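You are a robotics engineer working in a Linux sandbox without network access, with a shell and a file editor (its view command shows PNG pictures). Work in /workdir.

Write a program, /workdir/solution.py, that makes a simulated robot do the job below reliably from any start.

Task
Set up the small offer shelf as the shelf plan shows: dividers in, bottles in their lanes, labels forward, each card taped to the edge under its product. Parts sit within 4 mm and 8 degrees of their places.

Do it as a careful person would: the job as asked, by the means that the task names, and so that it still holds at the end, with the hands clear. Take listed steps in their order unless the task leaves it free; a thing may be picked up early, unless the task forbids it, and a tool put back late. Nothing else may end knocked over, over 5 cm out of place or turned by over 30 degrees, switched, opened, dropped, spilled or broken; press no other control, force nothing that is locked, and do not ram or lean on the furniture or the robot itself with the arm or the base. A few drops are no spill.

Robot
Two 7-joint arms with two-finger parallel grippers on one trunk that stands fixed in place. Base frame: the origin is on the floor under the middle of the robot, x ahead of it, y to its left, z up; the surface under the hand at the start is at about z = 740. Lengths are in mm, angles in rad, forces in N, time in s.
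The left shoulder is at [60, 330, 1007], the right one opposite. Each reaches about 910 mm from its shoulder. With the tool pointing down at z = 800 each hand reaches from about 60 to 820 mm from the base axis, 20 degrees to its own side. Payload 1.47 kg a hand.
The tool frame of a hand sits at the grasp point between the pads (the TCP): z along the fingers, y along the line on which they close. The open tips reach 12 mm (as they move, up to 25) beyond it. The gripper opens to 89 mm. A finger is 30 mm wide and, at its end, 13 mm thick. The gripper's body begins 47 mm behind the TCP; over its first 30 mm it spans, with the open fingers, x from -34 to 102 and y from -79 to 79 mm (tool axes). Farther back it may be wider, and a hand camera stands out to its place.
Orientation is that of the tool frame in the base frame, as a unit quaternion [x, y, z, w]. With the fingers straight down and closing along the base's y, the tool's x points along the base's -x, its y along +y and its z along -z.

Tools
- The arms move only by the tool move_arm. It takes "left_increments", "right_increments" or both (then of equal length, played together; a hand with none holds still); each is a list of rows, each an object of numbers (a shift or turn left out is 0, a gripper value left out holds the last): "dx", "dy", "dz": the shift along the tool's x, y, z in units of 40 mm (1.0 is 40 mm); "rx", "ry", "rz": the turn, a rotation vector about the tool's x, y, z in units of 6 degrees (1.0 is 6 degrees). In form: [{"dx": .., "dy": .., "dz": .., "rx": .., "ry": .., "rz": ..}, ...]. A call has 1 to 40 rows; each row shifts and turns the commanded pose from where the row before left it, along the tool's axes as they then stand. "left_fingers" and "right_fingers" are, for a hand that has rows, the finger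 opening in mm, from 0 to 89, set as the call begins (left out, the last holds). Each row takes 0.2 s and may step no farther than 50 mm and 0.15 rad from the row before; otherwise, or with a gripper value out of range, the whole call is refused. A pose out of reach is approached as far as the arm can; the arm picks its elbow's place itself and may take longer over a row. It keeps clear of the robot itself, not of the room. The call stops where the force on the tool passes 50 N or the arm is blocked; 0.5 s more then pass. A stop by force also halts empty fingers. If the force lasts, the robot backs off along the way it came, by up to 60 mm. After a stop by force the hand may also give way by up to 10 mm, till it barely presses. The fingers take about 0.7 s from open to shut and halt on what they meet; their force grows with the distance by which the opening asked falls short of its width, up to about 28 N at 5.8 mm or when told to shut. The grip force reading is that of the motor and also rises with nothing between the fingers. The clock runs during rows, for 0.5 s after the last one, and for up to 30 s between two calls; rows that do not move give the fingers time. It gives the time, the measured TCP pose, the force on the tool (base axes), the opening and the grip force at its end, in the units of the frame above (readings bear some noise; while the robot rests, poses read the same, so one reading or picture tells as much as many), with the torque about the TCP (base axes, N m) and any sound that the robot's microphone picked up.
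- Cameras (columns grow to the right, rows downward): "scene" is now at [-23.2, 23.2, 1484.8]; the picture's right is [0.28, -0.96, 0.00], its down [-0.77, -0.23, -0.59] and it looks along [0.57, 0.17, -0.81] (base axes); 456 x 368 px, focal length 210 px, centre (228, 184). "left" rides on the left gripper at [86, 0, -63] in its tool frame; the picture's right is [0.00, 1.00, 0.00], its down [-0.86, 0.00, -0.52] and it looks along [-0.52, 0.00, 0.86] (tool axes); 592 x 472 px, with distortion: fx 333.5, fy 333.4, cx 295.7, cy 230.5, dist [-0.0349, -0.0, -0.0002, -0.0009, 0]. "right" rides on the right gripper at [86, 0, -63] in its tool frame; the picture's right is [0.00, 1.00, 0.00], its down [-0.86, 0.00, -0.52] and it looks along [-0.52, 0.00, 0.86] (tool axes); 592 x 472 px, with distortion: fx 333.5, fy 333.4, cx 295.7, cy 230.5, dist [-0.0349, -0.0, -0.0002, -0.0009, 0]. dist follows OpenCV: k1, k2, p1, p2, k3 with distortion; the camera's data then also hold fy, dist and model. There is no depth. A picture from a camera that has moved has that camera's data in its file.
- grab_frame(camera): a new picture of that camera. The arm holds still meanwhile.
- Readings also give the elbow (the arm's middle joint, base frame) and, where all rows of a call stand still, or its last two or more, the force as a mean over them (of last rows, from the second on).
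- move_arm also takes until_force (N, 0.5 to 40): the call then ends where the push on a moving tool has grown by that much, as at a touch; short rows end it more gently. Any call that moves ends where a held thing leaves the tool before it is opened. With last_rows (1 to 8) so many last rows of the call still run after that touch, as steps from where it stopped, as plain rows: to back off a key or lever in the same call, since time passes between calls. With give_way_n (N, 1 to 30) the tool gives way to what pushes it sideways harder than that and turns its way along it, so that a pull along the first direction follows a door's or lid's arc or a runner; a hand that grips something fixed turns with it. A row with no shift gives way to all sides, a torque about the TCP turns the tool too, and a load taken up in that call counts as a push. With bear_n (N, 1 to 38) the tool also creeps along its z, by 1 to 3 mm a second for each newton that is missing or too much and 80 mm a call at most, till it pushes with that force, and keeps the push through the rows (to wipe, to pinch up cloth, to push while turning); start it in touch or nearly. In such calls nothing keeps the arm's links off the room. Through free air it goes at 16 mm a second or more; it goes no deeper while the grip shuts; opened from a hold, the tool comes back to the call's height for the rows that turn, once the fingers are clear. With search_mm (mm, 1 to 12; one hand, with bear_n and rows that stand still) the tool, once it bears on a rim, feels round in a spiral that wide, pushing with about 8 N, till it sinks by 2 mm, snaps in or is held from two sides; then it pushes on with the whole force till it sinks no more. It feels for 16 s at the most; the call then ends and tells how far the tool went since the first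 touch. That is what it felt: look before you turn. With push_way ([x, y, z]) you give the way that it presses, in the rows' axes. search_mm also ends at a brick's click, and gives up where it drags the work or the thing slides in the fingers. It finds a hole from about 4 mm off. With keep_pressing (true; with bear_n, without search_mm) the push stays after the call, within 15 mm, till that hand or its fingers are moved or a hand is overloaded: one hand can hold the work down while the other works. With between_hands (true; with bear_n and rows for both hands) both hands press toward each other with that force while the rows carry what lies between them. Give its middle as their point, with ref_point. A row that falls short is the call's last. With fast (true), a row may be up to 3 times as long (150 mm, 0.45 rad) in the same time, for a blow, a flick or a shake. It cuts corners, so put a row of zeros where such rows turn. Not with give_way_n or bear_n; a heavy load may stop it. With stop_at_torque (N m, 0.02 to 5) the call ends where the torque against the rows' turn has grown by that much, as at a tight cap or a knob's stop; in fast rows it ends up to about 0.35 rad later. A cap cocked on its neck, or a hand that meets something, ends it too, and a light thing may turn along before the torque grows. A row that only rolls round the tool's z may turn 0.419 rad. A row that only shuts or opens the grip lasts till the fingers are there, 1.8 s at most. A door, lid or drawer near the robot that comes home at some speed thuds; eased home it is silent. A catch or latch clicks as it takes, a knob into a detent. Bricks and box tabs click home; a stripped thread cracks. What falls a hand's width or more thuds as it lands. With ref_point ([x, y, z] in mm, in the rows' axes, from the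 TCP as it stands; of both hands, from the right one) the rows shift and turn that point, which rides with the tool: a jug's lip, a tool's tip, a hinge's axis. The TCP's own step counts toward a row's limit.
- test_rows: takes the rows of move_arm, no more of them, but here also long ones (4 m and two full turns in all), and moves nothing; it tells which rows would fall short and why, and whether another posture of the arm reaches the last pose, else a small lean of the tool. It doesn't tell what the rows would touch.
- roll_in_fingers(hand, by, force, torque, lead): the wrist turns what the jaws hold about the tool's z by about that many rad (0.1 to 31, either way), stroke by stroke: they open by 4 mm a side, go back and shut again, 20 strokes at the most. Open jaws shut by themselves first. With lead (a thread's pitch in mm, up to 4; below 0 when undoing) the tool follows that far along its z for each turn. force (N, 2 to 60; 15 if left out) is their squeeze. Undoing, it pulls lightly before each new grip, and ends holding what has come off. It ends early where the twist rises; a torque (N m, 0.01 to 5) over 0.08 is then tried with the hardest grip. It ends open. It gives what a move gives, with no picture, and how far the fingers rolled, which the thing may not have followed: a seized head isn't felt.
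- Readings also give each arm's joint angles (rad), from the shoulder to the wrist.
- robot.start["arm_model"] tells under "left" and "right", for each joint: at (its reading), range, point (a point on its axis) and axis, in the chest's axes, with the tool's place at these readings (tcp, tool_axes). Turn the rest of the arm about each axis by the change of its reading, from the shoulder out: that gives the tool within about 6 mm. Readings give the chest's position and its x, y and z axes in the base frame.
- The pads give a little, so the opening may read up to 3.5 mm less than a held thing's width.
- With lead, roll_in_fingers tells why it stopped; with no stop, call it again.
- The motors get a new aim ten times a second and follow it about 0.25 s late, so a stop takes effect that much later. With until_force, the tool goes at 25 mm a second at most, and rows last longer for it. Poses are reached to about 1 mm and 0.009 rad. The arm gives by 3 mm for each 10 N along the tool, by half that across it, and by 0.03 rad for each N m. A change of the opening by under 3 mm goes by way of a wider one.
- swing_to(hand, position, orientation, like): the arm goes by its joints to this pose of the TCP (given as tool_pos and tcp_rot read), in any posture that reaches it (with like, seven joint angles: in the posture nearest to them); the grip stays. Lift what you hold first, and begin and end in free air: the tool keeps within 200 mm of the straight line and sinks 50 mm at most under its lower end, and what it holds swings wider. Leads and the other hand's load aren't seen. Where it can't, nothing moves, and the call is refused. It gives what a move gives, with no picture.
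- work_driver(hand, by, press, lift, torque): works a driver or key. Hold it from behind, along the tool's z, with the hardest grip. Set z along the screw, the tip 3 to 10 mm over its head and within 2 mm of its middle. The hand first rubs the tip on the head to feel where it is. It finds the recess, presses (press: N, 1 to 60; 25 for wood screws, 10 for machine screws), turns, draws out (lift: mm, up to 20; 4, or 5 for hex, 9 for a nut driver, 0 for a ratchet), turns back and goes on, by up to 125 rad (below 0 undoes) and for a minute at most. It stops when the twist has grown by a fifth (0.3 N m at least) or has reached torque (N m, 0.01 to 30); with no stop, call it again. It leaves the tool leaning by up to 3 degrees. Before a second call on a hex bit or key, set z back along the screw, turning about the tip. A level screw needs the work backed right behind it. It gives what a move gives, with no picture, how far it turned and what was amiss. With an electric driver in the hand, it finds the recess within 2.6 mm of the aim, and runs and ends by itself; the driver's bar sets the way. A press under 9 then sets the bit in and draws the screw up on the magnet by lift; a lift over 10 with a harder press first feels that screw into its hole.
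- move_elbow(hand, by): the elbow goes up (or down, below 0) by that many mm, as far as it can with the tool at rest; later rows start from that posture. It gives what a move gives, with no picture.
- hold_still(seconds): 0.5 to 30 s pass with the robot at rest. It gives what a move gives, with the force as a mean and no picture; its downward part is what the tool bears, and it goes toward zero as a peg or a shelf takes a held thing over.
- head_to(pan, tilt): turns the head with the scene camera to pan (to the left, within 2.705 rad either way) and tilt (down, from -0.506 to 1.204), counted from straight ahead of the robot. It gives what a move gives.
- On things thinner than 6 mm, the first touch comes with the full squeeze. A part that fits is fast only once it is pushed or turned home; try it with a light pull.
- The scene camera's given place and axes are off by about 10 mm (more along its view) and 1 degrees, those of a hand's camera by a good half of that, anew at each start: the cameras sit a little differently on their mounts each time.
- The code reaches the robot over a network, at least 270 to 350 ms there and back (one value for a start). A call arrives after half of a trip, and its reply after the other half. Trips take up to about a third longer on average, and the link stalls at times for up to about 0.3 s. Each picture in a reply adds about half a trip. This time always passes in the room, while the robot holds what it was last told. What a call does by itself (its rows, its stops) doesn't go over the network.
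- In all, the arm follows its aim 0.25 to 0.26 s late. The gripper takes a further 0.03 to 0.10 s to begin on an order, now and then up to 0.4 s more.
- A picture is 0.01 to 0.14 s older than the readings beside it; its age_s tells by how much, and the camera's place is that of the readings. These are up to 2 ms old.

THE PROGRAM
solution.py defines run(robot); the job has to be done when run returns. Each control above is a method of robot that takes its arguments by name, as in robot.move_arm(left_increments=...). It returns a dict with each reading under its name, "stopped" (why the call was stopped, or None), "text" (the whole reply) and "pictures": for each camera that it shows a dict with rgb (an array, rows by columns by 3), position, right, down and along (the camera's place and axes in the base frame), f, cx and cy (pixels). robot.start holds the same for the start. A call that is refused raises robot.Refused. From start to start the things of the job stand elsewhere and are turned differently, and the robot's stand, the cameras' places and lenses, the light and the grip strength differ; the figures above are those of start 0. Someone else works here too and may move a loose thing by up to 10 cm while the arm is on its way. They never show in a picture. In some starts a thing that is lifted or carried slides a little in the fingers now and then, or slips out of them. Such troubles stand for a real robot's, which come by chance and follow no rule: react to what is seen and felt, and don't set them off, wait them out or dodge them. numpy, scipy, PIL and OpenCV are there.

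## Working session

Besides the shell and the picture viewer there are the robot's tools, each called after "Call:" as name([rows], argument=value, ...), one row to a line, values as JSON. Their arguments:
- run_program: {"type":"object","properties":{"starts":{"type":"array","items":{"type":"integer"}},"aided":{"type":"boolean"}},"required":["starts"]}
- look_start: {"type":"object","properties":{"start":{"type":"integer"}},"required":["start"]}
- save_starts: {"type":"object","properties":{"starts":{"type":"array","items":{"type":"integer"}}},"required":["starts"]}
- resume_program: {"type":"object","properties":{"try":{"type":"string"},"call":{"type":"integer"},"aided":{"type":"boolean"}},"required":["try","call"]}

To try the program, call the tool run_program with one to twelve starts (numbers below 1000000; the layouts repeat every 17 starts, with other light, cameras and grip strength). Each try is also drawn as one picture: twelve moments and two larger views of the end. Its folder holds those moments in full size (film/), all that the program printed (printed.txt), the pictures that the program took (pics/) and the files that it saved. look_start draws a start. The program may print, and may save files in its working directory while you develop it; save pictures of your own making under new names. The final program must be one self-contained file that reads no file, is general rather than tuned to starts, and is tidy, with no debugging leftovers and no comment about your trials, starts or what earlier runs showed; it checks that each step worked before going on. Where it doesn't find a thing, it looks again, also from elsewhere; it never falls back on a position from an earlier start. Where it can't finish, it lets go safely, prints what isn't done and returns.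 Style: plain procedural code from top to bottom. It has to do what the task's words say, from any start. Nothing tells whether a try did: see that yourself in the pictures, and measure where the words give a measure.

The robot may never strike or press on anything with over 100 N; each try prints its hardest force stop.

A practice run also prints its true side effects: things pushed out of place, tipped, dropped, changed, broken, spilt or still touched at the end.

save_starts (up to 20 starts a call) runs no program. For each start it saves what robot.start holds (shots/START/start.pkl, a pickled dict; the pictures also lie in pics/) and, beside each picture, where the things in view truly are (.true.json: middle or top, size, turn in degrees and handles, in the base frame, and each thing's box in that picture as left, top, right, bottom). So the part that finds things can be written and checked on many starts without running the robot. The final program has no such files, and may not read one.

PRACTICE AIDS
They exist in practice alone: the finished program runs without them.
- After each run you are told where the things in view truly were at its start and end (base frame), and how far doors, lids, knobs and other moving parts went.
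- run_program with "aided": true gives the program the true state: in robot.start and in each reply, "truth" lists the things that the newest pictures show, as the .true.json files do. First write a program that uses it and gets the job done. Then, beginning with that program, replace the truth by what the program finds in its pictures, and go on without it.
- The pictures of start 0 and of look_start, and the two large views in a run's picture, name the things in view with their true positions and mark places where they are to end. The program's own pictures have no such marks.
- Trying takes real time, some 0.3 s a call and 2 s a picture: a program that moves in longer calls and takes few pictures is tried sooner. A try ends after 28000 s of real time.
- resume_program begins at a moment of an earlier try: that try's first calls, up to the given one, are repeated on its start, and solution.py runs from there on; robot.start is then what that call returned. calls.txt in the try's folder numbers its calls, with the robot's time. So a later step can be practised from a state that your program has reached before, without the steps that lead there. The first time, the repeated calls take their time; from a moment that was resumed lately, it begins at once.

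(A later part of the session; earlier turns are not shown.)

Call:
run_program(starts=[2,3,5,6,7,8,9,10,11,13,14,16], aided=true)

```text
start 2: the program ran to its end; ended at 985 s after 432 calls; force stops 0; side effects: none; picture: runs/016_start2/film.png
truly, at the start (base frame, mm): shelf divider middle [465.0, -544.0, 775.0], turned 8.0 degrees; shelf divider middle [515.0, -537.0, 775.0], turned 8.0 degrees; shelf divider middle [564.0, -529.0, 775.0], turned 8.0 degrees; shelf divider middle [614.0, -522.0, 775.0], turned 8.0 degrees; shelf divider middle [663.0, -515.0, 775.0], turned 8.0 degrees; small floor wash bottle middle [837.0, 144.0, 816.0], turned -13.0 degrees; small floor wash bottle middle [675.0, 231.0, 816.0], turned -88.0 degrees; small surface cleaner bottle middle [583.0, 155.0, 816.0], turned 153.0 degrees; small surface cleaner bottle middle [750.0, 122.0, 816.0], turned -58.0 degrees; small bath cleaner bottle middle [576.0, 221.0, 816.0], turned -170.0 degrees; small bath cleaner bottle middle [464.0, 23.0, 816.0], turned 129.0 degrees; small toilet gel bottle middle [427.0, 190.0, 816.0], turned -91.0 degrees; small toilet gel bottle middle [398.0, 113.0, 816.0], turned 144.0 degrees; floor wash card middle [386.0, -233.0, 778.0], turned -87.0 degrees; surface cleaner card middle [373.0, -9.0, 778.0], turned -87.0 degrees; bath cleaner card middle [393.0, -344.0, 778.0], turned -87.0 degrees
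truly, at the end (base frame, mm): shelf divider middle [599.0, 58.0, 860.0], turned 90.0 degrees; shelf divider middle [598.0, -50.0, 860.0], turned 90.0 degrees; shelf divider middle [598.0, -158.0, 860.0], turned 90.0 degrees; shelf divider middle [608.0, -502.0, 775.0], turned 9.0 degrees; shelf divider middle [599.0, -374.0, 860.0], turned 90.0 degrees; small floor wash bottle middle [598.0, 3.0, 921.0], turned -90.0 degrees; small floor wash bottle middle [642.0, 5.0, 921.0], turned -90.0 degrees; small surface cleaner bottle middle [641.0, -105.0, 921.0], turned -90.0 degrees; small surface cleaner bottle middle [598.0, -104.0, 921.0], turned -94.0 degrees; small bath cleaner bottle middle [597.0, -212.0, 921.0], turned -90.0 degrees; small bath cleaner bottle middle [642.0, -211.0, 921.0], turned -90.0 degrees; small toilet gel bottle middle [598.0, -321.0, 921.0], turned -90.0 degrees; small toilet gel bottle middle [640.0, -319.0, 921.0], turned -90.0 degrees; floor wash card middle [519.0, 5.0, 820.0], turned -90.0 degrees; surface cleaner card middle [520.0, -104.0, 818.0], turned -90.0 degrees; bath cleaner card middle [520.0, -211.0, 819.0], turned -90.0 degrees
t=101 c35 v13 cal 0.85 [ 520.3  -157.71  844.2 ] 16
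t=101 c35 v13 True [272. -30.   0.] -7.464756432173208 True
t=125 c45 v16 SLID divider [-0.2   0.03 -6.3 ] -0 0
t=228 c99 v27 TROUBLE divider a move was stopped: stopped in row 7 (right hand): the held thing left the tool; the commanded pose is now the measured one
t=228 c100 v28 {'name': 'shelf divider', 'centre': [610.0, -502.0, 775.0], 'size': [5.0, 111.0, 55.0], 'yaw': 8.0, 'tilt': 0, 'foot_top_z': [748.0, 803.0]} [ 608.8 -442.9  960.5] 0.1
t=234 c104 v30 FELL {'name': 'shelf divider', 'centre': [610.0, -502.0, 775.0], 'size': [5.0, 111.0, 55.0], 'yaw': 8.0, 'tilt': 0, 'foot_top_z': [748.0, 803.0]}
t=260 c118 v35 SLID divider [  0.3   -0.62 -23.  ] 0 1
t=415 c185 v50 SLID bath cleaner bottle [ -0.85   0.42 -17.3 ] -1 0
t=476 c214 v56 DIFF bath cleaner bottle [-1.58 -0.23 -0.93] -0 0 [597.0, -212.0, 921.0]
t=547 c245 v65 SLID surface cleaner bottle [ 0.07  0.2  -1.37] -4 0
t=558 c252 v66 DIFF surface cleaner bottle [-0.22  0.57 -0.74] -4 0 [598.0, -104.0, 921.0]
t=558 c252 v66 placed surface cleaner bottle [ 0.73 -0.34  0.  ] -4
t=775 c346 v88 DIFF surface cleaner card [ 3.99 -0.21  0.  ] 0 89 [377.0, -9.0, 778.0]
t=788 c349 v89 DIFF surface cleaner card [0. 0. 0.] 0 89 [377.0, -9.0, 778.0]
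t=866 c383 v95 DIFF bath cleaner card [-2.05 -0.89  0.  ] 0 90 [391.0, -345.0, 778.0]
[dev] real 1701 s, cpu 47 s, calls 432, pictures 105, clock 985

start 3: the program ran to its end; ended at 850 s after 353 calls; force stops 0; side effects: none; picture: runs/016_start3/film.png
truly, at the start (base frame, mm): shelf divider middle [424.0, -273.0, 775.0], turned -9.0 degrees; shelf divider middle [473.0, -280.0, 775.0], turned -9.0 degrees; shelf divider middle [523.0, -288.0, 775.0], turned -9.0 degrees; shelf divider middle [572.0, -296.0, 775.0], turned -9.0 degrees; shelf divider middle [622.0, -304.0, 775.0], turned -9.0 degrees; small floor wash bottle middle [622.0, 160.0, 816.0], turned 12.0 degrees; small floor wash bottle middle [785.0, 373.0, 816.0], turned -17.0 degrees; small surface cleaner bottle middle [656.0, 320.0, 816.0], turned -124.0 degrees; small surface cleaner bottle middle [550.0, 475.0, 816.0], turned -66.0 degrees; small bath cleaner bottle middle [477.0, 413.0, 816.0], turned 66.0 degrees; small bath cleaner bottle middle [386.0, 388.0, 816.0], turned 94.0 degrees; small toilet gel bottle middle [328.0, 472.0, 816.0], turned -12.0 degrees; small toilet gel bottle middle [363.0, 219.0, 816.0], turned 46.0 degrees; floor wash card middle [266.0, 22.0, 778.0], turned -88.0 degrees; surface cleaner card middle [260.0, 246.0, 778.0], turned -88.0 degrees; bath cleaner card middle [269.0, -90.0, 778.0], turned -88.0 degrees
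truly, at the end (base frame, mm): shelf divider middle [499.0, 308.0, 860.0], turned 90.0 degrees; shelf divider middle [500.0, -124.0, 860.0], turned 90.0 degrees; shelf divider middle [499.0, 92.0, 860.0], turned 90.0 degrees; shelf divider middle [501.0, -16.0, 860.0], turned 90.0 degrees; shelf divider middle [500.0, 200.0, 860.0], turned 90.0 degrees; small floor wash bottle middle [541.0, 255.0, 921.0], turned -90.0 degrees; small floor wash bottle middle [497.0, 254.0, 921.0], turned -90.0 degrees; small surface cleaner bottle middle [542.0, 146.0, 921.0], turned -87.0 degrees; small surface cleaner bottle middle [499.0, 145.0, 921.0], turned -89.0 degrees; small bath cleaner bottle middle [428.0, 370.0, 816.0], turned -16.0 degrees; small bath cleaner bottle middle [542.0, 38.0, 921.0], turned -90.0 degrees; small toilet gel bottle middle [543.0, -70.0, 921.0], turned -90.0 degrees; small toilet gel bottle middle [499.0, -70.0, 921.0], turned -89.0 degrees; floor wash card middle [419.0, 254.0, 819.0], turned -90.0 degrees; surface cleaner card middle [258.0, 246.0, 778.0], turned -88.0 degrees; bath cleaner card middle [271.0, -90.0, 778.0], turned -88.0 degrees
t=103 c37 v13 cal 0.91 [421.17  91.78 843.86] 16
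t=103 c37 v13 True [269. -72.   0.] 0.24340803743990128 True
t=253 c108 v28 SLID divider [  0.22  -0.04 -15.8 ] -0 0
t=291 c129 v32 SLID divider [-0.46  0.06 -2.5 ] -0 0
t=342 c152 v37 SLID surface cleaner bottle [ 0.13 -0.1  -1.5 ] 3 0
t=355 c160 v38 DIFF surface cleaner bottle [-0.39 -0.4  -1.24] 3 0 [542.0, 146.0, 921.0]
t=570 c254 v61 TROUBLE bath cleaner bottle a move was stopped: stopped in row 17 (left hand): the held thing left the tool; the commanded pose is now the measured one
t=570 c255 v62 {'name': 'small bath cleaner bottle', 'centre': [428.0, 370.0, 816.0], 'size': [54.0, 37.0, 153.0], 'yaw': -16.0, 'tilt': 0, 'foot_top_z': [740.0, 893.0]} [ 438.3  262.8 1099.5] 0.0
t=578 c260 v64 FELL {'name': 'small bath cleaner bottle', 'centre': [428.0, 370.0, 816.0], 'size': [54.0, 37.0, 153.0], 'yaw': -16.0, 'tilt': 0, 'foot_top_z': [740.0, 893.0]}
t=723 c323 v81 SLID floor wash card [-0.33  2.56 -1.39] 0 91
t=777 c341 v83 TROUBLE surface cleaner card the left hand finds no free way
t=777 c341 v83 TROUBLE surface cleaner card the left hand finds no free way
t=777 c341 v83 TROUBLE surface cleaner card the left hand finds no free way
t=777 c341 v83 TROUBLE bath cleaner card the left hand finds no free way
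t=777 c341 v83 TROUBLE bath cleaner card the left hand finds no free way
t=777 c341 v83 TROUBLE bath cleaner card the left hand finds no free way
[dev] real 1709 s, cpu 207 s, calls 353, pictures 87, clock 850

start 5: the program crashed; ended at 813 s after 350 calls; force stops 0; side effects: offer card floor is still touched; offer card multi is still touched; picture: runs/016_start5/film.png
truly, at the start (base frame, mm): shelf divider middle [328.0, -411.0, 775.0], turned -15.0 degrees; shelf divider middle [377.0, -424.0, 775.0], turned -15.0 degrees; shelf divider middle [425.0, -438.0, 775.0], turned -15.0 degrees; shelf divider middle [473.0, -451.0, 775.0], turned -15.0 degrees; shelf divider middle [521.0, -464.0, 775.0], turned -15.0 degrees; small floor wash bottle middle [370.0, 228.0, 816.0], turned -5.0 degrees; small floor wash bottle middle [355.0, -15.0, 816.0], turned -104.0 degrees; small surface cleaner bottle middle [472.0, 280.0, 816.0], turned 130.0 degrees; small surface cleaner bottle middle [618.0, -52.0, 816.0], turned -111.0 degrees; small bath cleaner bottle middle [662.0, 231.0, 816.0], turned 18.0 degrees; small bath cleaner bottle middle [275.0, 257.0, 816.0], turned 102.0 degrees; small toilet gel bottle middle [324.0, 334.0, 816.0], turned 8.0 degrees; small toilet gel bottle middle [528.0, 355.0, 816.0], turned -15.0 degrees; floor wash card middle [267.0, -124.0, 778.0], turned -90.0 degrees; surface cleaner card middle [268.0, 100.0, 778.0], turned -90.0 degrees; bath cleaner card middle [266.0, -236.0, 778.0], turned -90.0 degrees
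truly, at the end (base frame, mm): shelf divider middle [500.0, -274.0, 860.0], turned 90.0 degrees; shelf divider middle [499.0, -166.0, 860.0], turned 90.0 degrees; shelf divider middle [500.0, 158.0, 860.0], turned 90.0 degrees; shelf divider middle [500.0, 50.0, 860.0], turned 90.0 degrees; shelf divider middle [499.0, -58.0, 860.0], turned 90.0 degrees; small floor wash bottle middle [372.0, 226.0, 816.0], turned -4.0 degrees; small floor wash bottle middle [542.0, 104.0, 921.0], turned -90.0 degrees; small surface cleaner bottle middle [497.0, -5.0, 921.0], turned -91.0 degrees; small surface cleaner bottle middle [543.0, -5.0, 921.0], turned -90.0 degrees; small bath cleaner bottle middle [499.0, -111.0, 921.0], turned -90.0 degrees; small bath cleaner bottle middle [542.0, -113.0, 921.0], turned -90.0 degrees; small toilet gel bottle middle [540.0, -220.0, 921.0], turned -90.0 degrees; small toilet gel bottle middle [498.0, -219.0, 921.0], turned -94.0 degrees; floor wash card middle [407.0, 576.0, 1085.0], turned 36.0 degrees; surface cleaner card middle [384.0, 562.0, 1076.0], turned 35.0 degrees; bath cleaner card middle [287.0, -241.0, 778.0], turned -90.0 degrees
46 v86 {'name': 'surface cleaner card', 'centre': [276.0, 94.0, 779.0], 'size': [90.0, 64.0, 1.0], 'yaw': -90.0, 'tilt': 95, 'foot_top_z': [747.0, 811.0]} [269.9  99.7 832.1] 7.0
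t=813 c350 v88 FELL {'name': 'surface cleaner card', 'centre': [384.0, 562.0, 1076.0], 'size': [90.0, 64.0, 1.0], 'yaw': 35.0, 'tilt': 90, 'foot_top_z': [1044.0, 1108.0]}
[dev] real 1375 s, cpu 40 s, calls 350, pictures 88, clock 813
Traceback (most recent call last):
  File "solution.py", line 1150, in attempt
    hand = move_thing(thing, goal)
  File "solution.py", line 1031, in move_thing
    take(hand, thing, grasp)
    ~~~~^^^^^^^^^^^^^^^^^^^^
  File "solution.py", line 949, in take
    check_hold(hand)
    ~~~~~~~~~~^^^^^^
  File "solution.py", line 918, in check_hold
    raise RuntimeError(f"the {name_of(thing)} is not between the fingers")
RuntimeError: the surface cleaner card is not between the fingers

During handling of the above exception, another exception occurred:

Traceback (most recent call last):
  File "solution.py", line 1232, in run
    _run(Spy(robot))
    ~~~~^^^^^^^^^^^^
  File "solution.py", line 1190, in run
    attempt(thing, card_place(lane), lane)
    ~~~~~~~^^^^^^^^^^^^^^^^^^^^^^^^^^^^^^^
  File "solution.py", line 1171, in attempt
    look(hand, c + (-60, 0, 330), c); look(hand, c + (-150, SIDE[hand] * 100, 250), c)
    ~~~~^^^^^^^^^^^^^^^^^^^^^^^^^^^^
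  File "solution.py", line 543, in look
    view = look_from(hand, np.linspace(eye, home, 16), target, roll)
  File "solution.py", line 531, in look_from
    poses = way_to(hand, pose)
  File "solution.py", line 428, in way_to
    return route(hand, world.aim[hand], goal, joints_of(hand), balls, obstacles(), step)
  File "solution.py", line 334, in route
    for vias in detours(hand, start, goal, np.array([0, 0, balls[:, 2].max()])):
                ~~~~~~~^^^^^^^^^^^^^^^^^^^^^^^^^^^^^^^^^^^^^^^^^^^^^^^^^^^^^^^^
  File "solution.py", line 310, in detours
    level = rng.uniform(max(ends[0][2], ends[1][2]), 1230)
  File "numpy/random/_generator.pyx", line 1098, in numpy.random._generator.Generator.uniform
  File "numpy/random/_common.pyx", line 635, in numpy.random._common.cont
  File "numpy/random/_common.pyx", line 433, in numpy.random._common.check_constraint
ValueError: high - low < 0

start 6: the program ran to its end; ended at 1043 s after 440 calls; force stops 0; side effects: none; picture: runs/016_start6/film.png
truly, at the start (base frame, mm): shelf divider middle [470.0, -372.0, 775.0], turned 17.0 degrees; shelf divider middle [518.0, -357.0, 775.0], turned 17.0 degrees; shelf divider middle [566.0, -343.0, 775.0], turned 17.0 degrees; shelf divider middle [614.0, -328.0, 775.0], turned 17.0 degrees; shelf divider middle [661.0, -313.0, 775.0], turned 17.0 degrees; small floor wash bottle middle [451.0, -108.0, 816.0], turned -91.0 degrees; small floor wash bottle middle [791.0, 323.0, 816.0], turned 40.0 degrees; small surface cleaner bottle middle [326.0, 389.0, 816.0], turned 67.0 degrees; small surface cleaner bottle middle [652.0, 54.0, 816.0], turned 14.0 degrees; small bath cleaner bottle middle [654.0, 346.0, 816.0], turned -110.0 degrees; small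 bath cleaner bottle middle [429.0, 170.0, 816.0], turned 153.0 degrees; small toilet gel bottle middle [419.0, 291.0, 816.0], turned 139.0 degrees; small toilet gel bottle middle [499.0, 322.0, 816.0], turned -112.0 degrees; floor wash card middle [338.0, -118.0, 778.0], turned -89.0 degrees; surface cleaner card middle [335.0, 106.0, 778.0], turned -89.0 degrees; bath cleaner card middle [339.0, -230.0, 778.0], turned -89.0 degrees
truly, at the end (base frame, mm): shelf divider middle [547.0, 100.0, 860.0], turned 90.0 degrees; shelf divider middle [549.0, -8.0, 860.0], turned 90.0 degrees; shelf divider middle [547.0, 208.0, 860.0], turned 90.0 degrees; shelf divider middle [548.0, -116.0, 860.0], turned 90.0 degrees; shelf divider middle [548.0, -224.0, 860.0], turned 90.0 degrees; small floor wash bottle middle [591.0, 152.0, 921.0], turned -90.0 degrees; small floor wash bottle middle [545.0, 153.0, 921.0], turned -90.0 degrees; small surface cleaner bottle middle [548.0, 48.0, 921.0], turned -89.0 degrees; small surface cleaner bottle middle [592.0, 48.0, 921.0], turned -90.0 degrees; small bath cleaner bottle middle [548.0, -60.0, 921.0], turned -90.0 degrees; small bath cleaner bottle middle [593.0, -62.0, 921.0], turned -90.0 degrees; small toilet gel bottle middle [593.0, -170.0, 921.0], turned -90.0 degrees; small toilet gel bottle middle [548.0, -171.0, 921.0], turned -90.0 degrees; floor wash card middle [469.0, 154.0, 819.0], turned -90.0 degrees; surface cleaner card middle [469.0, 46.0, 820.0], turned -90.0 degrees; bath cleaner card middle [470.0, -61.0, 819.0], turned -90.0 degrees
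t=102 c34 v13 cal 0.90 [470.12  -8.   843.92] 16
t=102 c34 v13 True [287.   3.   0.] -2.8751786977518567 True
t=503 c222 v53 DIFF bath cleaner bottle [ 1.5   0.47 -0.97] 0 0 [593.0, -62.0, 921.0]
t=662 c291 v68 placed floor wash bottle [ 0.22 -2.26  0.  ] -0
[dev] real 1733 s, cpu 34 s, calls 440, pictures 98, clock 1043

start 7: the program ran to its end; ended at 195 s after 86 calls; force stops 0; side effects: offer fin4 is still touched; picture: runs/016_start7/film.png
truly, at the start (base frame, mm): shelf divider middle [495.0, -382.0, 775.0], turned -11.0 degrees; shelf divider middle [544.0, -391.0, 775.0], turned -11.0 degrees; shelf divider middle [593.0, -401.0, 775.0], turned -11.0 degrees; shelf divider middle [642.0, -411.0, 775.0], turned -11.0 degrees; shelf divider middle [691.0, -420.0, 775.0], turned -11.0 degrees; small floor wash bottle middle [466.0, 37.0, 816.0], turned 112.0 degrees; small floor wash bottle middle [590.0, 255.0, 816.0], turned 31.0 degrees; small surface cleaner bottle middle [479.0, 340.0, 816.0], turned -50.0 degrees; small surface cleaner bottle middle [709.0, -21.0, 816.0], turned -36.0 degrees; small bath cleaner bottle middle [820.0, 235.0, 816.0], turned 81.0 degrees; small bath cleaner bottle middle [441.0, 258.0, 816.0], turned -101.0 degrees; small toilet gel bottle middle [366.0, 229.0, 816.0], turned -122.0 degrees; small toilet gel bottle middle [484.0, 120.0, 816.0], turned 91.0 degrees; floor wash card middle [388.0, -171.0, 778.0], turned -93.0 degrees; surface cleaner card middle [400.0, 53.0, 778.0], turned -93.0 degrees; bath cleaner card middle [382.0, -283.0, 778.0], turned -93.0 degrees
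truly, at the end (base frame, mm): shelf divider middle [618.0, 159.0, 892.0], turned 90.0 degrees; small floor wash bottle middle [466.0, 37.0, 816.0], turned 112.0 degrees; small floor wash bottle middle [590.0, 255.0, 816.0], turned 31.0 degrees; small surface cleaner bottle middle [479.0, 340.0, 816.0], turned -50.0 degrees; small surface cleaner bottle middle [709.0, -21.0, 816.0], turned -36.0 degrees; small bath cleaner bottle middle [820.0, 235.0, 816.0], turned 81.0 degrees; small bath cleaner bottle middle [441.0, 258.0, 816.0], turned -101.0 degrees; small toilet gel bottle middle [366.0, 229.0, 816.0], turned -122.0 degrees; small toilet gel bottle middle [484.0, 120.0, 816.0], turned 91.0 degrees; floor wash card middle [388.0, -171.0, 778.0], turned -93.0 degrees; surface cleaner card middle [400.0, 53.0, 778.0], turned -93.0 degrees; bath cleaner card middle [382.0, -283.0, 778.0], turned -93.0 degrees; toilet gel card middle [394.0, -59.0, 778.0], turned -93.0 degrees; shelf plan middle [890.0, -98.0, 914.0], turned -81.0 degrees; card holder middle [392.0, -115.0, 750.0], turned -93.0 degrees
t=99 c35 v13 cal 0.81 [541.86 -58.3  841.3 ] 16
t=99 c35 v13 True [275. -51.   0.] 9.075794464528938 True
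t=127 c46 v16 SLID divider [-0.32 -2.35  3.  ] -0 43
t=195 c85 v16 TROUBLE divider the divider does not go into its slot
t=195 c86 v17 {'name': 'shelf divider', 'centre': [618.0, 159.0, 892.0], 'size': [5.0, 111.0, 55.0], 'yaw': 90.0, 'tilt': 46, 'foot_top_z': [833.0, 951.0]} [614.7 158.7 886.5] 4.8
CRASH the divider does not go into its slot ['attempt', 'move_thing', 'insert_divider']
[dev] real 425 s, cpu 9 s, calls 86, pictures 17, clock 195

start 8: the program ran to its end; ended at 940 s after 388 calls; force stops 0; side effects: none; picture: runs/016_start8/film.png
truly, at the start (base frame, mm): shelf divider middle [490.0, -492.0, 775.0], turned -3.0 degrees; shelf divider middle [540.0, -495.0, 775.0], turned -3.0 degrees; shelf divider middle [590.0, -498.0, 775.0], turned -3.0 degrees; shelf divider middle [640.0, -501.0, 775.0], turned -3.0 degrees; shelf divider middle [690.0, -504.0, 775.0], turned -3.0 degrees; small floor wash bottle middle [577.0, 263.0, 816.0], turned -180.0 degrees; small floor wash bottle middle [600.0, 194.0, 816.0], turned 87.0 degrees; small surface cleaner bottle middle [721.0, 300.0, 816.0], turned 26.0 degrees; small surface cleaner bottle middle [402.0, 251.0, 816.0], turned -80.0 degrees; small bath cleaner bottle middle [845.0, 171.0, 816.0], turned -166.0 degrees; small bath cleaner bottle middle [698.0, 72.0, 817.0], turned -25.0 degrees; small toilet gel bottle middle [461.0, 116.0, 816.0], turned 158.0 degrees; small toilet gel bottle middle [694.0, 220.0, 816.0], turned -85.0 degrees; floor wash card middle [471.0, -223.0, 778.0], turned -98.0 degrees; surface cleaner card middle [502.0, -1.0, 778.0], turned -98.0 degrees; bath cleaner card middle [456.0, -334.0, 778.0], turned -98.0 degrees
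truly, at the end (base frame, mm): shelf divider middle [598.0, 0.0, 860.0], turned 90.0 degrees; shelf divider middle [598.0, -108.0, 860.0], turned 90.0 degrees; shelf divider middle [599.0, -216.0, 860.0], turned 90.0 degrees; shelf divider middle [598.0, -324.0, 860.0], turned 90.0 degrees; shelf divider middle [599.0, 108.0, 860.0], turned 90.0 degrees; small floor wash bottle middle [641.0, 52.0, 921.0], turned -90.0 degrees; small floor wash bottle middle [597.0, 55.0, 921.0], turned -90.0 degrees; small surface cleaner bottle middle [596.0, -54.0, 921.0], turned -90.0 degrees; small surface cleaner bottle middle [402.0, 250.0, 816.0], turned -81.0 degrees; small bath cleaner bottle middle [597.0, -163.0, 921.0], turned -90.0 degrees; small bath cleaner bottle middle [642.0, -162.0, 921.0], turned -90.0 degrees; small toilet gel bottle middle [642.0, -270.0, 921.0], turned -90.0 degrees; small toilet gel bottle middle [598.0, -271.0, 921.0], turned -91.0 degrees; floor wash card middle [519.0, 53.0, 818.0], turned -90.0 degrees; surface cleaner card middle [521.0, 14.0, 778.0], turned -100.0 degrees; bath cleaner card middle [520.0, -163.0, 819.0], turned -90.0 degrees
t=100 c34 v13 cal 0.89 [ 519.95 -108.73  844.35] 16
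t=100 c34 v13 False [245.24  21.38   0.05] 2.0 False
t=216 c89 v25 DIFF divider [ 0.2  -0.28 -2.1 ] 0 0 [598.0, -108.0, 860.0]
t=321 c136 v37 SLID bath cleaner bottle [ 1.2  -2.78 -0.07] -1 2
t=334 c144 v38 DIFF bath cleaner bottle [ 1.27 -2.7  -1.28] -1 0 [567.0, -56.0, 921.0]
t=490 c210 v52 DIFF toilet gel bottle [ 0.58  0.67 -5.96] -1 0 [598.0, -271.0, 921.0]
t=566 c240 v59 TROUBLE surface cleaner bottle the surface cleaner bottle is not between the fingers
t=566 c241 v60 {'name': 'small surface cleaner bottle', 'centre': [402.0, 250.0, 816.0], 'size': [54.0, 37.0, 153.0], 'yaw': -81.0, 'tilt': 0, 'foot_top_z': [740.0, 893.0]} [399.1 251.3 922. ] 0.0
t=574 c245 v62 FELL {'name': 'small surface cleaner bottle', 'centre': [402.0, 250.0, 816.0], 'size': [54.0, 37.0, 153.0], 'yaw': -81.0, 'tilt': 0, 'foot_top_z': [740.0, 893.0]}
t=814 c343 v87 DIFF surface cleaner card [16.26 -0.74  0.  ] -2 87 [518.0, -4.0, 778.0]
t=814 c343 v87 TROUBLE surface cleaner card moved
t=823 c346 v88 DIFF surface cleaner card [0. 0. 0.] -0 87 [518.0, -4.0, 778.0]
t=823 c346 v88 TROUBLE surface cleaner card no way is found to move the surface cleaner card
t=826 c348 v89 DIFF bath cleaner card [1.98 0.28 0.  ] -2 90 [458.0, -334.0, 778.0]
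[dev] real 1585 s, cpu 42 s, calls 388, pictures 99, clock 940

start 9: the program ran to its end; ended at 962 s after 411 calls; force stops 0; side effects: none; picture: runs/016_start9/film.png
truly, at the start (base frame, mm): shelf divider middle [375.0, -354.0, 775.0], turned -13.0 degrees; shelf divider middle [423.0, -365.0, 775.0], turned -13.0 degrees; shelf divider middle [472.0, -376.0, 775.0], turned -13.0 degrees; shelf divider middle [521.0, -387.0, 775.0], turned -13.0 degrees; shelf divider middle [570.0, -399.0, 775.0], turned -13.0 degrees; small floor wash bottle middle [611.0, 116.0, 816.0], turned -55.0 degrees; small floor wash bottle middle [502.0, 329.0, 816.0], turned 158.0 degrees; small surface cleaner bottle middle [578.0, 359.0, 816.0], turned -77.0 degrees; small surface cleaner bottle middle [396.0, 90.0, 816.0], turned -123.0 degrees; small bath cleaner bottle middle [685.0, 260.0, 816.0], turned 11.0 degrees; small bath cleaner bottle middle [319.0, 390.0, 816.0], turned -142.0 degrees; small toilet gel bottle middle [401.0, 331.0, 816.0], turned -155.0 degrees; small toilet gel bottle middle [362.0, 220.0, 816.0], turned -161.0 degrees; floor wash card middle [265.0, 29.0, 778.0], turned -91.0 degrees; surface cleaner card middle [269.0, 253.0, 778.0], turned -91.0 degrees; bath cleaner card middle [263.0, -83.0, 778.0], turned -91.0 degrees
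truly, at the end (base frame, mm): shelf divider middle [498.0, -224.0, 860.0], turned 90.0 degrees; shelf divider middle [498.0, -116.0, 860.0], turned 90.0 degrees; shelf divider middle [498.0, -8.0, 860.0], turned 90.0 degrees; shelf divider middle [498.0, 100.0, 860.0], turned 90.0 degrees; shelf divider middle [497.0, 208.0, 860.0], turned 90.0 degrees; small floor wash bottle middle [541.0, 155.0, 921.0], turned -90.0 degrees; small floor wash bottle middle [498.0, 152.0, 921.0], turned -90.0 degrees; small surface cleaner bottle middle [495.0, 45.0, 921.0], turned -90.0 degrees; small surface cleaner bottle middle [542.0, 47.0, 921.0], turned -91.0 degrees; small bath cleaner bottle middle [783.0, 256.0, 767.0], turned 89.0 degrees; small bath cleaner bottle middle [541.0, -63.0, 921.0], turned -90.0 degrees; small toilet gel bottle middle [497.0, -171.0, 921.0], turned -90.0 degrees; small toilet gel bottle middle [540.0, -171.0, 921.0], turned -90.0 degrees; floor wash card middle [419.0, 153.0, 820.0], turned -90.0 degrees; surface cleaner card middle [419.0, 46.0, 820.0], turned -90.0 degrees; bath cleaner card middle [419.0, -63.0, 819.0], turned -90.0 degrees
t=100 c34 v13 cal 0.84 [419.91  -8.59 844.15] 16
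t=100 c34 v13 True [290. -15.   0.] -7.467877561396019 True
t=131 c46 v16 SLID divider [-0.04  0.09 -8.1 ] 0 1
t=198 c77 v24 SLID divider [ 0.51 -0.35 -4.5 ] -0 0
t=488 c215 v56 TROUBLE bath cleaner bottle a move was stopped: stopped in row 8 (left hand): the held thing left the tool; the commanded pose is now the measured one
t=488 c216 v57 {'name': 'small bath cleaner bottle', 'centre': [783.0, 256.0, 767.0], 'size': [54.0, 37.0, 153.0], 'yaw': 89.0, 'tilt': 90, 'foot_top_z': [738.0, 796.0]} [ 654.7  251.8 1105.6] 0.2
t=497 c221 v59 FELL {'name': 'small bath cleaner bottle', 'centre': [783.0, 256.0, 767.0], 'size': [54.0, 37.0, 153.0], 'yaw': 89.0, 'tilt': 90, 'foot_top_z': [738.0, 796.0]}
t=600 c267 v71 DIFF surface cleaner bottle [-0.94 -1.2  -1.15] 0 0 [495.0, 45.0, 921.0]
[dev] real 1733 s, cpu 37 s, calls 411, pictures 101, clock 962

start 10: the program ran to its end; ended at 970 s after 410 calls; force stops 0; side effects: none; picture: runs/016_start10/film.png
truly, at the start (base frame, mm): shelf divider middle [368.0, -472.0, 775.0], turned -22.0 degrees; shelf divider middle [414.0, -491.0, 775.0], turned -22.0 degrees; shelf divider middle [460.0, -510.0, 775.0], turned -22.0 degrees; shelf divider middle [507.0, -528.0, 775.0], turned -22.0 degrees; shelf divider middle [553.0, -547.0, 775.0], turned -22.0 degrees; small floor wash bottle middle [356.0, 236.0, 816.0], turned 76.0 degrees; small floor wash bottle middle [542.0, 258.0, 816.0], turned -162.0 degrees; small surface cleaner bottle middle [667.0, 58.0, 816.0], turned -72.0 degrees; small surface cleaner bottle middle [581.0, 164.0, 816.0], turned -107.0 degrees; small bath cleaner bottle middle [772.0, 232.0, 816.0], turned -139.0 degrees; small bath cleaner bottle middle [482.0,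 174.0, 816.0], turned -70.0 degrees; small toilet gel bottle middle [360.0, 130.0, 816.0], turned -179.0 degrees; small toilet gel bottle middle [408.0, -40.0, 816.0], turned 114.0 degrees; floor wash card middle [323.0, -221.0, 778.0], turned -92.0 degrees; surface cleaner card middle [332.0, 3.0, 778.0], turned -92.0 degrees; bath cleaner card middle [319.0, -333.0, 778.0], turned -92.0 degrees
truly, at the end (base frame, mm): shelf divider middle [550.0, -373.0, 860.0], turned 90.0 degrees; shelf divider middle [549.0, -158.0, 860.0], turned 90.0 degrees; shelf divider middle [547.0, 59.0, 860.0], turned 90.0 degrees; shelf divider middle [550.0, -50.0, 860.0], turned 90.0 degrees; shelf divider middle [550.0, -266.0, 860.0], turned 90.0 degrees; small floor wash bottle middle [591.0, 5.0, 921.0], turned -90.0 degrees; small floor wash bottle middle [548.0, 3.0, 921.0], turned -90.0 degrees; small surface cleaner bottle middle [591.0, -105.0, 921.0], turned -89.0 degrees; small surface cleaner bottle middle [548.0, -104.0, 921.0], turned -91.0 degrees; small bath cleaner bottle middle [547.0, -212.0, 921.0], turned -89.0 degrees; small bath cleaner bottle middle [591.0, -210.0, 921.0], turned -89.0 degrees; small toilet gel bottle middle [593.0, -320.0, 921.0], turned -90.0 degrees; small toilet gel bottle middle [550.0, -320.0, 921.0], turned -90.0 degrees; floor wash card middle [469.0, 4.0, 819.0], turned -90.0 degrees; surface cleaner card middle [470.0, -103.0, 819.0], turned -90.0 degrees; bath cleaner card middle [319.0, -333.0, 778.0], turned -92.0 degrees
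t=104 c35 v13 cal 0.87 [ 471.22 -157.76  844.46] 16
t=104 c35 v13 True [ 251. -129.    0.] 10.723942579506948 True
t=280 c122 v30 DIFF divider [-1.85 -0.75  0.  ] 0 0 [366.0, -472.0, 775.0]
t=922 c396 v88 TROUBLE bath cleaner card no way is found to move the bath cleaner card
[dev] real 1517 s, cpu 34 s, calls 410, pictures 92, clock 970

start 11: the program ran to its end; ended at 188 s after 80 calls; force stops 0; side effects: offer fin0 is still touched; picture: runs/016_start11/film.png
truly, at the start (base frame, mm): shelf divider middle [469.0, -191.0, 775.0], turned -34.0 degrees; shelf divider middle [510.0, -219.0, 775.0], turned -34.0 degrees; shelf divider middle [552.0, -247.0, 775.0], turned -34.0 degrees; shelf divider middle [594.0, -274.0, 775.0], turned -34.0 degrees; shelf divider middle [635.0, -302.0, 775.0], turned -34.0 degrees; small floor wash bottle middle [625.0, 90.0, 816.0], turned -123.0 degrees; small floor wash bottle middle [583.0, 383.0, 816.0], turned 178.0 degrees; small surface cleaner bottle middle [285.0, 446.0, 816.0], turned 103.0 degrees; small surface cleaner bottle middle [404.0, 464.0, 816.0], turned 48.0 degrees; small bath cleaner bottle middle [380.0, 376.0, 816.0], turned 162.0 degrees; small bath cleaner bottle middle [377.0, 253.0, 816.0], turned 119.0 degrees; small toilet gel bottle middle [510.0, 421.0, 816.0], turned -105.0 degrees; small toilet gel bottle middle [629.0, 449.0, 816.0], turned -138.0 degrees; floor wash card middle [305.0, -77.0, 778.0], turned -94.0 degrees; surface cleaner card middle [319.0, 146.0, 778.0], turned -94.0 degrees; bath cleaner card middle [298.0, -189.0, 778.0], turned -94.0 degrees
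truly, at the end (base frame, mm): shelf divider middle [502.0, 308.0, 874.0], turned 90.0 degrees; shelf divider middle [510.0, -219.0, 775.0], turned -34.0 degrees; shelf divider middle [552.0, -247.0, 775.0], turned -34.0 degrees; shelf divider middle [594.0, -274.0, 775.0], turned -34.0 degrees; shelf divider middle [635.0, -302.0, 775.0], turned -34.0 degrees; small floor wash bottle middle [625.0, 90.0, 816.0], turned -123.0 degrees; small floor wash bottle middle [583.0, 383.0, 816.0], turned 178.0 degrees; small surface cleaner bottle middle [285.0, 446.0, 816.0], turned 103.0 degrees; small surface cleaner bottle middle [404.0, 464.0, 816.0], turned 48.0 degrees; small bath cleaner bottle middle [380.0, 376.0, 816.0], turned 162.0 degrees; small bath cleaner bottle middle [377.0, 253.0, 816.0], turned 119.0 degrees; small toilet gel bottle middle [510.0, 421.0, 816.0], turned -105.0 degrees; small toilet gel bottle middle [629.0, 449.0, 816.0], turned -138.0 degrees; floor wash card middle [305.0, -77.0, 778.0], turned -94.0 degrees; surface cleaner card middle [319.0, 146.0, 778.0], turned -94.0 degrees; bath cleaner card middle [298.0, -189.0, 778.0], turned -94.0 degrees
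t=102 c36 v13 cal 0.86 [419.81  91.74 844.06] 16
t=102 c36 v13 True [287.  60.   0.] -5.9829578500860645 True
t=134 c48 v16 SLID divider [-0.23 -5.77  0.01] -0 37
t=187 c79 v16 TROUBLE divider the divider does not go into its slot
t=187 c80 v17 {'name': 'shelf divider', 'centre': [502.0, 308.0, 874.0], 'size': [5.0, 111.0, 55.0], 'yaw': 90.0, 'tilt': 16, 'foot_top_z': [832.0, 916.0]} [495.6 308.  896.7] 4.8
CRASH the divider does not go into its slot ['attempt', 'move_thing', 'insert_divider']
[dev] real 397 s, cpu 9 s, calls 80, pictures 17, clock 187

start 13: the program ran to its end; ended at 794 s after 336 calls; force stops 0; side effects: none; picture: runs/016_start13/film.png
truly, at the start (base frame, mm): shelf divider middle [294.0, -216.0, 775.0], turned -32.0 degrees; shelf divider middle [336.0, -242.0, 775.0], turned -32.0 degrees; shelf divider middle [379.0, -269.0, 775.0], turned -32.0 degrees; shelf divider middle [421.0, -295.0, 775.0], turned -32.0 degrees; shelf divider middle [464.0, -322.0, 775.0], turned -32.0 degrees; small floor wash bottle middle [589.0, 208.0, 817.0], turned 98.0 degrees; small floor wash bottle middle [661.0, 444.0, 816.0], turned -141.0 degrees; small surface cleaner bottle middle [340.0, 369.0, 816.0], turned 94.0 degrees; small surface cleaner bottle middle [559.0, 412.0, 816.0], turned -91.0 degrees; small bath cleaner bottle middle [385.0, 211.0, 816.0], turned 176.0 degrees; small bath cleaner bottle middle [439.0, 418.0, 816.0], turned 40.0 degrees; small toilet gel bottle middle [270.0, 368.0, 816.0], turned 134.0 degrees; small toilet gel bottle middle [675.0, 287.0, 816.0], turned -162.0 degrees; floor wash card middle [287.0, 32.0, 778.0], turned -89.0 degrees; surface cleaner card middle [281.0, 256.0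, 778.0], turned -89.0 degrees; bath cleaner card middle [289.0, -80.0, 778.0], turned -89.0 degrees
truly, at the end (base frame, mm): shelf divider middle [498.0, 308.0, 860.0], turned 90.0 degrees; shelf divider middle [499.0, 200.0, 860.0], turned 90.0 degrees; shelf divider middle [411.0, -152.0, 767.0], turned 4.0 degrees; shelf divider middle [498.0, -124.0, 860.0], turned 90.0 degrees; shelf divider middle [498.0, -14.0, 861.0], turned 90.0 degrees; small floor wash bottle middle [589.0, 208.0, 817.0], turned 98.0 degrees; small floor wash bottle middle [497.0, 251.0, 921.0], turned -90.0 degrees; small surface cleaner bottle middle [541.0, 143.0, 921.0], turned -90.0 degrees; small surface cleaner bottle middle [499.0, 144.0, 921.0], turned -90.0 degrees; small bath cleaner bottle middle [540.0, 36.0, 921.0], turned -90.0 degrees; small bath cleaner bottle middle [498.0, 36.0, 921.0], turned -91.0 degrees; small toilet gel bottle middle [496.0, -72.0, 921.0], turned -90.0 degrees; small toilet gel bottle middle [540.0, -73.0, 921.0], turned -90.0 degrees; floor wash card middle [420.0, 253.0, 819.0], turned -90.0 degrees; surface cleaner card middle [283.0, 256.0, 778.0], turned -89.0 degrees; bath cleaner card middle [290.0, -79.0, 778.0], turned -89.0 degrees
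t=94 c32 v13 cal 0.85 [420.39  90.28 844.43] 16
t=94 c32 v13 True [278. -57.   0.] -6.09193977537423 True
t=202 c84 v23 TROUBLE divider a move was stopped: stopped in row 15 (left hand): the held thing left the tool; the commanded pose is now the measured one
t=202 c85 v24 {'name': 'shelf divider', 'centre': [411.0, -152.0, 767.0], 'size': [5.0, 111.0, 55.0], 'yaw': 4.0, 'tilt': 0, 'foot_top_z': [740.0, 795.0]} [440.5 -75.1 928.7] 0.0
t=209 c89 v26 FELL {'name': 'shelf divider', 'centre': [411.0, -152.0, 767.0], 'size': [5.0, 111.0, 55.0], 'yaw': 4.0, 'tilt': 0, 'foot_top_z': [740.0, 795.0]}
t=256 c107 v31 SLID divider [-0.1  -0.92 -4.3 ] 0 0
t=274 c118 v32 DIFF divider [3.07 0.2  0.18] -0 4 [498.0, -14.0, 861.0]
t=274 c118 v32 placed divider [3.85 0.23 1.27] 0
t=367 c162 v42 TROUBLE floor wash bottle no way is found to move the floor wash bottle
t=536 c243 v62 DIFF surface cleaner bottle [ 0.26 -0.53 -3.17] 0 0 [541.0, 143.0, 921.0]
t=722 c325 v79 TROUBLE surface cleaner card the left hand finds no free way
t=722 c325 v79 TROUBLE surface cleaner card the left hand finds no free way
t=722 c325 v79 TROUBLE surface cleaner card the left hand finds no free way
t=722 c325 v79 TROUBLE bath cleaner card the left hand finds no free way
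t=722 c325 v79 TROUBLE bath cleaner card the left hand finds no free way
t=722 c325 v79 TROUBLE bath cleaner card the left hand finds no free way
[dev] real 1557 s, cpu 202 s, calls 336, pictures 83, clock 794

start 14: the program ran to its end; ended at 984 s after 414 calls; force stops 0; side effects: none; picture: runs/016_start14/film.png
truly, at the start (base frame, mm): shelf divider middle [494.0, -513.0, 775.0], turned 11.0 degrees; shelf divider middle [543.0, -503.0, 775.0], turned 11.0 degrees; shelf divider middle [592.0, -493.0, 775.0], turned 11.0 degrees; shelf divider middle [641.0, -483.0, 775.0], turned 11.0 degrees; shelf divider middle [690.0, -473.0, 775.0], turned 11.0 degrees; small floor wash bottle middle [427.0, 249.0, 816.0], turned -23.0 degrees; small floor wash bottle middle [549.0, 212.0, 816.0], turned 169.0 degrees; small surface cleaner bottle middle [620.0, 279.0, 816.0], turned 0.0 degrees; small surface cleaner bottle middle [678.0, 92.0, 816.0], turned 78.0 degrees; small bath cleaner bottle middle [430.0, 155.0, 816.0], turned -80.0 degrees; small bath cleaner bottle middle [433.0, 72.0, 816.0], turned -58.0 degrees; small toilet gel bottle middle [443.0, -97.0, 816.0], turned -13.0 degrees; small toilet gel bottle middle [684.0, 253.0, 816.0], turned 93.0 degrees; floor wash card middle [347.0, -188.0, 778.0], turned -94.0 degrees; surface cleaner card middle [363.0, 35.0, 778.0], turned -94.0 degrees; bath cleaner card middle [339.0, -300.0, 778.0], turned -94.0 degrees
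truly, at the end (base frame, mm): shelf divider middle [548.0, 108.0, 860.0], turned 90.0 degrees; shelf divider middle [549.0, 0.0, 860.0], turned 90.0 degrees; shelf divider middle [549.0, -108.0, 860.0], turned 90.0 degrees; shelf divider middle [550.0, -216.0, 860.0], turned 90.0 degrees; shelf divider middle [548.0, -324.0, 860.0], turned 90.0 degrees; small floor wash bottle middle [592.0, 53.0, 921.0], turned -90.0 degrees; small floor wash bottle middle [548.0, 53.0, 921.0], turned -91.0 degrees; small surface cleaner bottle middle [548.0, -54.0, 921.0], turned -90.0 degrees; small surface cleaner bottle middle [592.0, -54.0, 921.0], turned -90.0 degrees; small bath cleaner bottle middle [592.0, -163.0, 921.0], turned -90.0 degrees; small bath cleaner bottle middle [549.0, -163.0, 921.0], turned -90.0 degrees; small toilet gel bottle middle [592.0, -270.0, 921.0], turned -90.0 degrees; small toilet gel bottle middle [550.0, -270.0, 921.0], turned -91.0 degrees; floor wash card middle [469.0, 54.0, 819.0], turned -90.0 degrees; surface cleaner card middle [470.0, -55.0, 820.0], turned -90.0 degrees; bath cleaner card middle [470.0, -163.0, 820.0], turned -90.0 degrees
t=101 c35 v13 cal 0.88 [ 470.64 -108.53  844.29] 16
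t=101 c35 v13 True [281. 135.   0.] -0.0529990802288889 True
t=465 c198 v52 placed toilet gel bottle [2.51 0.6  0.  ] -1
[dev] real 1665 s, cpu 45 s, calls 414, pictures 102, clock 984

start 16: the program ran to its end; ended at 192 s after 88 calls; force stops 0; side effects: offer fin0 is still touched; picture: runs/016_start16/film.png
truly, at the start (base frame, mm): shelf divider middle [582.0, -267.0, 775.0], turned -1.0 degrees; shelf divider middle [632.0, -267.0, 775.0], turned -1.0 degrees; shelf divider middle [682.0, -268.0, 775.0], turned -1.0 degrees; shelf divider middle [732.0, -268.0, 775.0], turned -1.0 degrees; shelf divider middle [782.0, -269.0, 775.0], turned -1.0 degrees; small floor wash bottle middle [417.0, 369.0, 816.0], turned 96.0 degrees; small floor wash bottle middle [769.0, 500.0, 816.0], turned 158.0 degrees; small surface cleaner bottle middle [493.0, 218.0, 816.0], turned 84.0 degrees; small surface cleaner bottle middle [811.0, 415.0, 816.0], turned 53.0 degrees; small bath cleaner bottle middle [714.0, 216.0, 816.0], turned -115.0 degrees; small bath cleaner bottle middle [701.0, 340.0, 816.0], turned -151.0 degrees; small toilet gel bottle middle [454.0, 447.0, 816.0], turned 109.0 degrees; small toilet gel bottle middle [551.0, 406.0, 816.0], turned -3.0 degrees; floor wash card middle [373.0, 4.0, 778.0], turned -96.0 degrees; surface cleaner card middle [396.0, 227.0, 778.0], turned -96.0 degrees; bath cleaner card middle [361.0, -108.0, 778.0], turned -96.0 degrees
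truly, at the end (base frame, mm): shelf divider middle [610.0, 307.0, 867.0], turned 89.0 degrees; shelf divider middle [634.0, -267.0, 775.0], turned -1.0 degrees; shelf divider middle [684.0, -268.0, 775.0], turned -1.0 degrees; shelf divider middle [734.0, -269.0, 775.0], turned -1.0 degrees; shelf divider middle [784.0, -269.0, 775.0], turned -1.0 degrees; small floor wash bottle middle [417.0, 369.0, 816.0], turned 96.0 degrees; small floor wash bottle middle [769.0, 500.0, 816.0], turned 158.0 degrees; small surface cleaner bottle middle [493.0, 218.0, 816.0], turned 84.0 degrees; small surface cleaner bottle middle [811.0, 415.0, 816.0], turned 53.0 degrees; small bath cleaner bottle middle [714.0, 216.0, 816.0], turned -115.0 degrees; small bath cleaner bottle middle [701.0, 340.0, 816.0], turned -151.0 degrees; small toilet gel bottle middle [454.0, 447.0, 816.0], turned 109.0 degrees; small toilet gel bottle middle [551.0, 406.0, 816.0], turned -3.0 degrees; floor wash card middle [373.0, 4.0, 778.0], turned -96.0 degrees; surface cleaner card middle [396.0, 227.0, 778.0], turned -96.0 degrees; bath cleaner card middle [361.0, -108.0, 778.0], turned -96.0 degrees
t=96 c34 v13 cal 0.67 [542.41  92.51 822.32] 16
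t=96 c34 v13 False [201.65  -2.15  22.08] 0.0 False
t=126 c44 v16 SLID divider [0.3  1.71 0.66] -1 1
t=192 c87 v16 TROUBLE divider the divider does not go into its slot
t=192 c88 v17 {'name': 'shelf divider', 'centre': [610.0, 307.0, 867.0], 'size': [5.0, 111.0, 55.0], 'yaw': 89.0, 'tilt': 7, 'foot_top_z': [833.0, 901.0]} [623.4 307.2 877.5] 5.2
CRASH the divider does not go into its slot ['attempt', 'move_thing', 'insert_divider']
[dev] real 424 s, cpu 11 s, calls 88, pictures 17, clock 192
```

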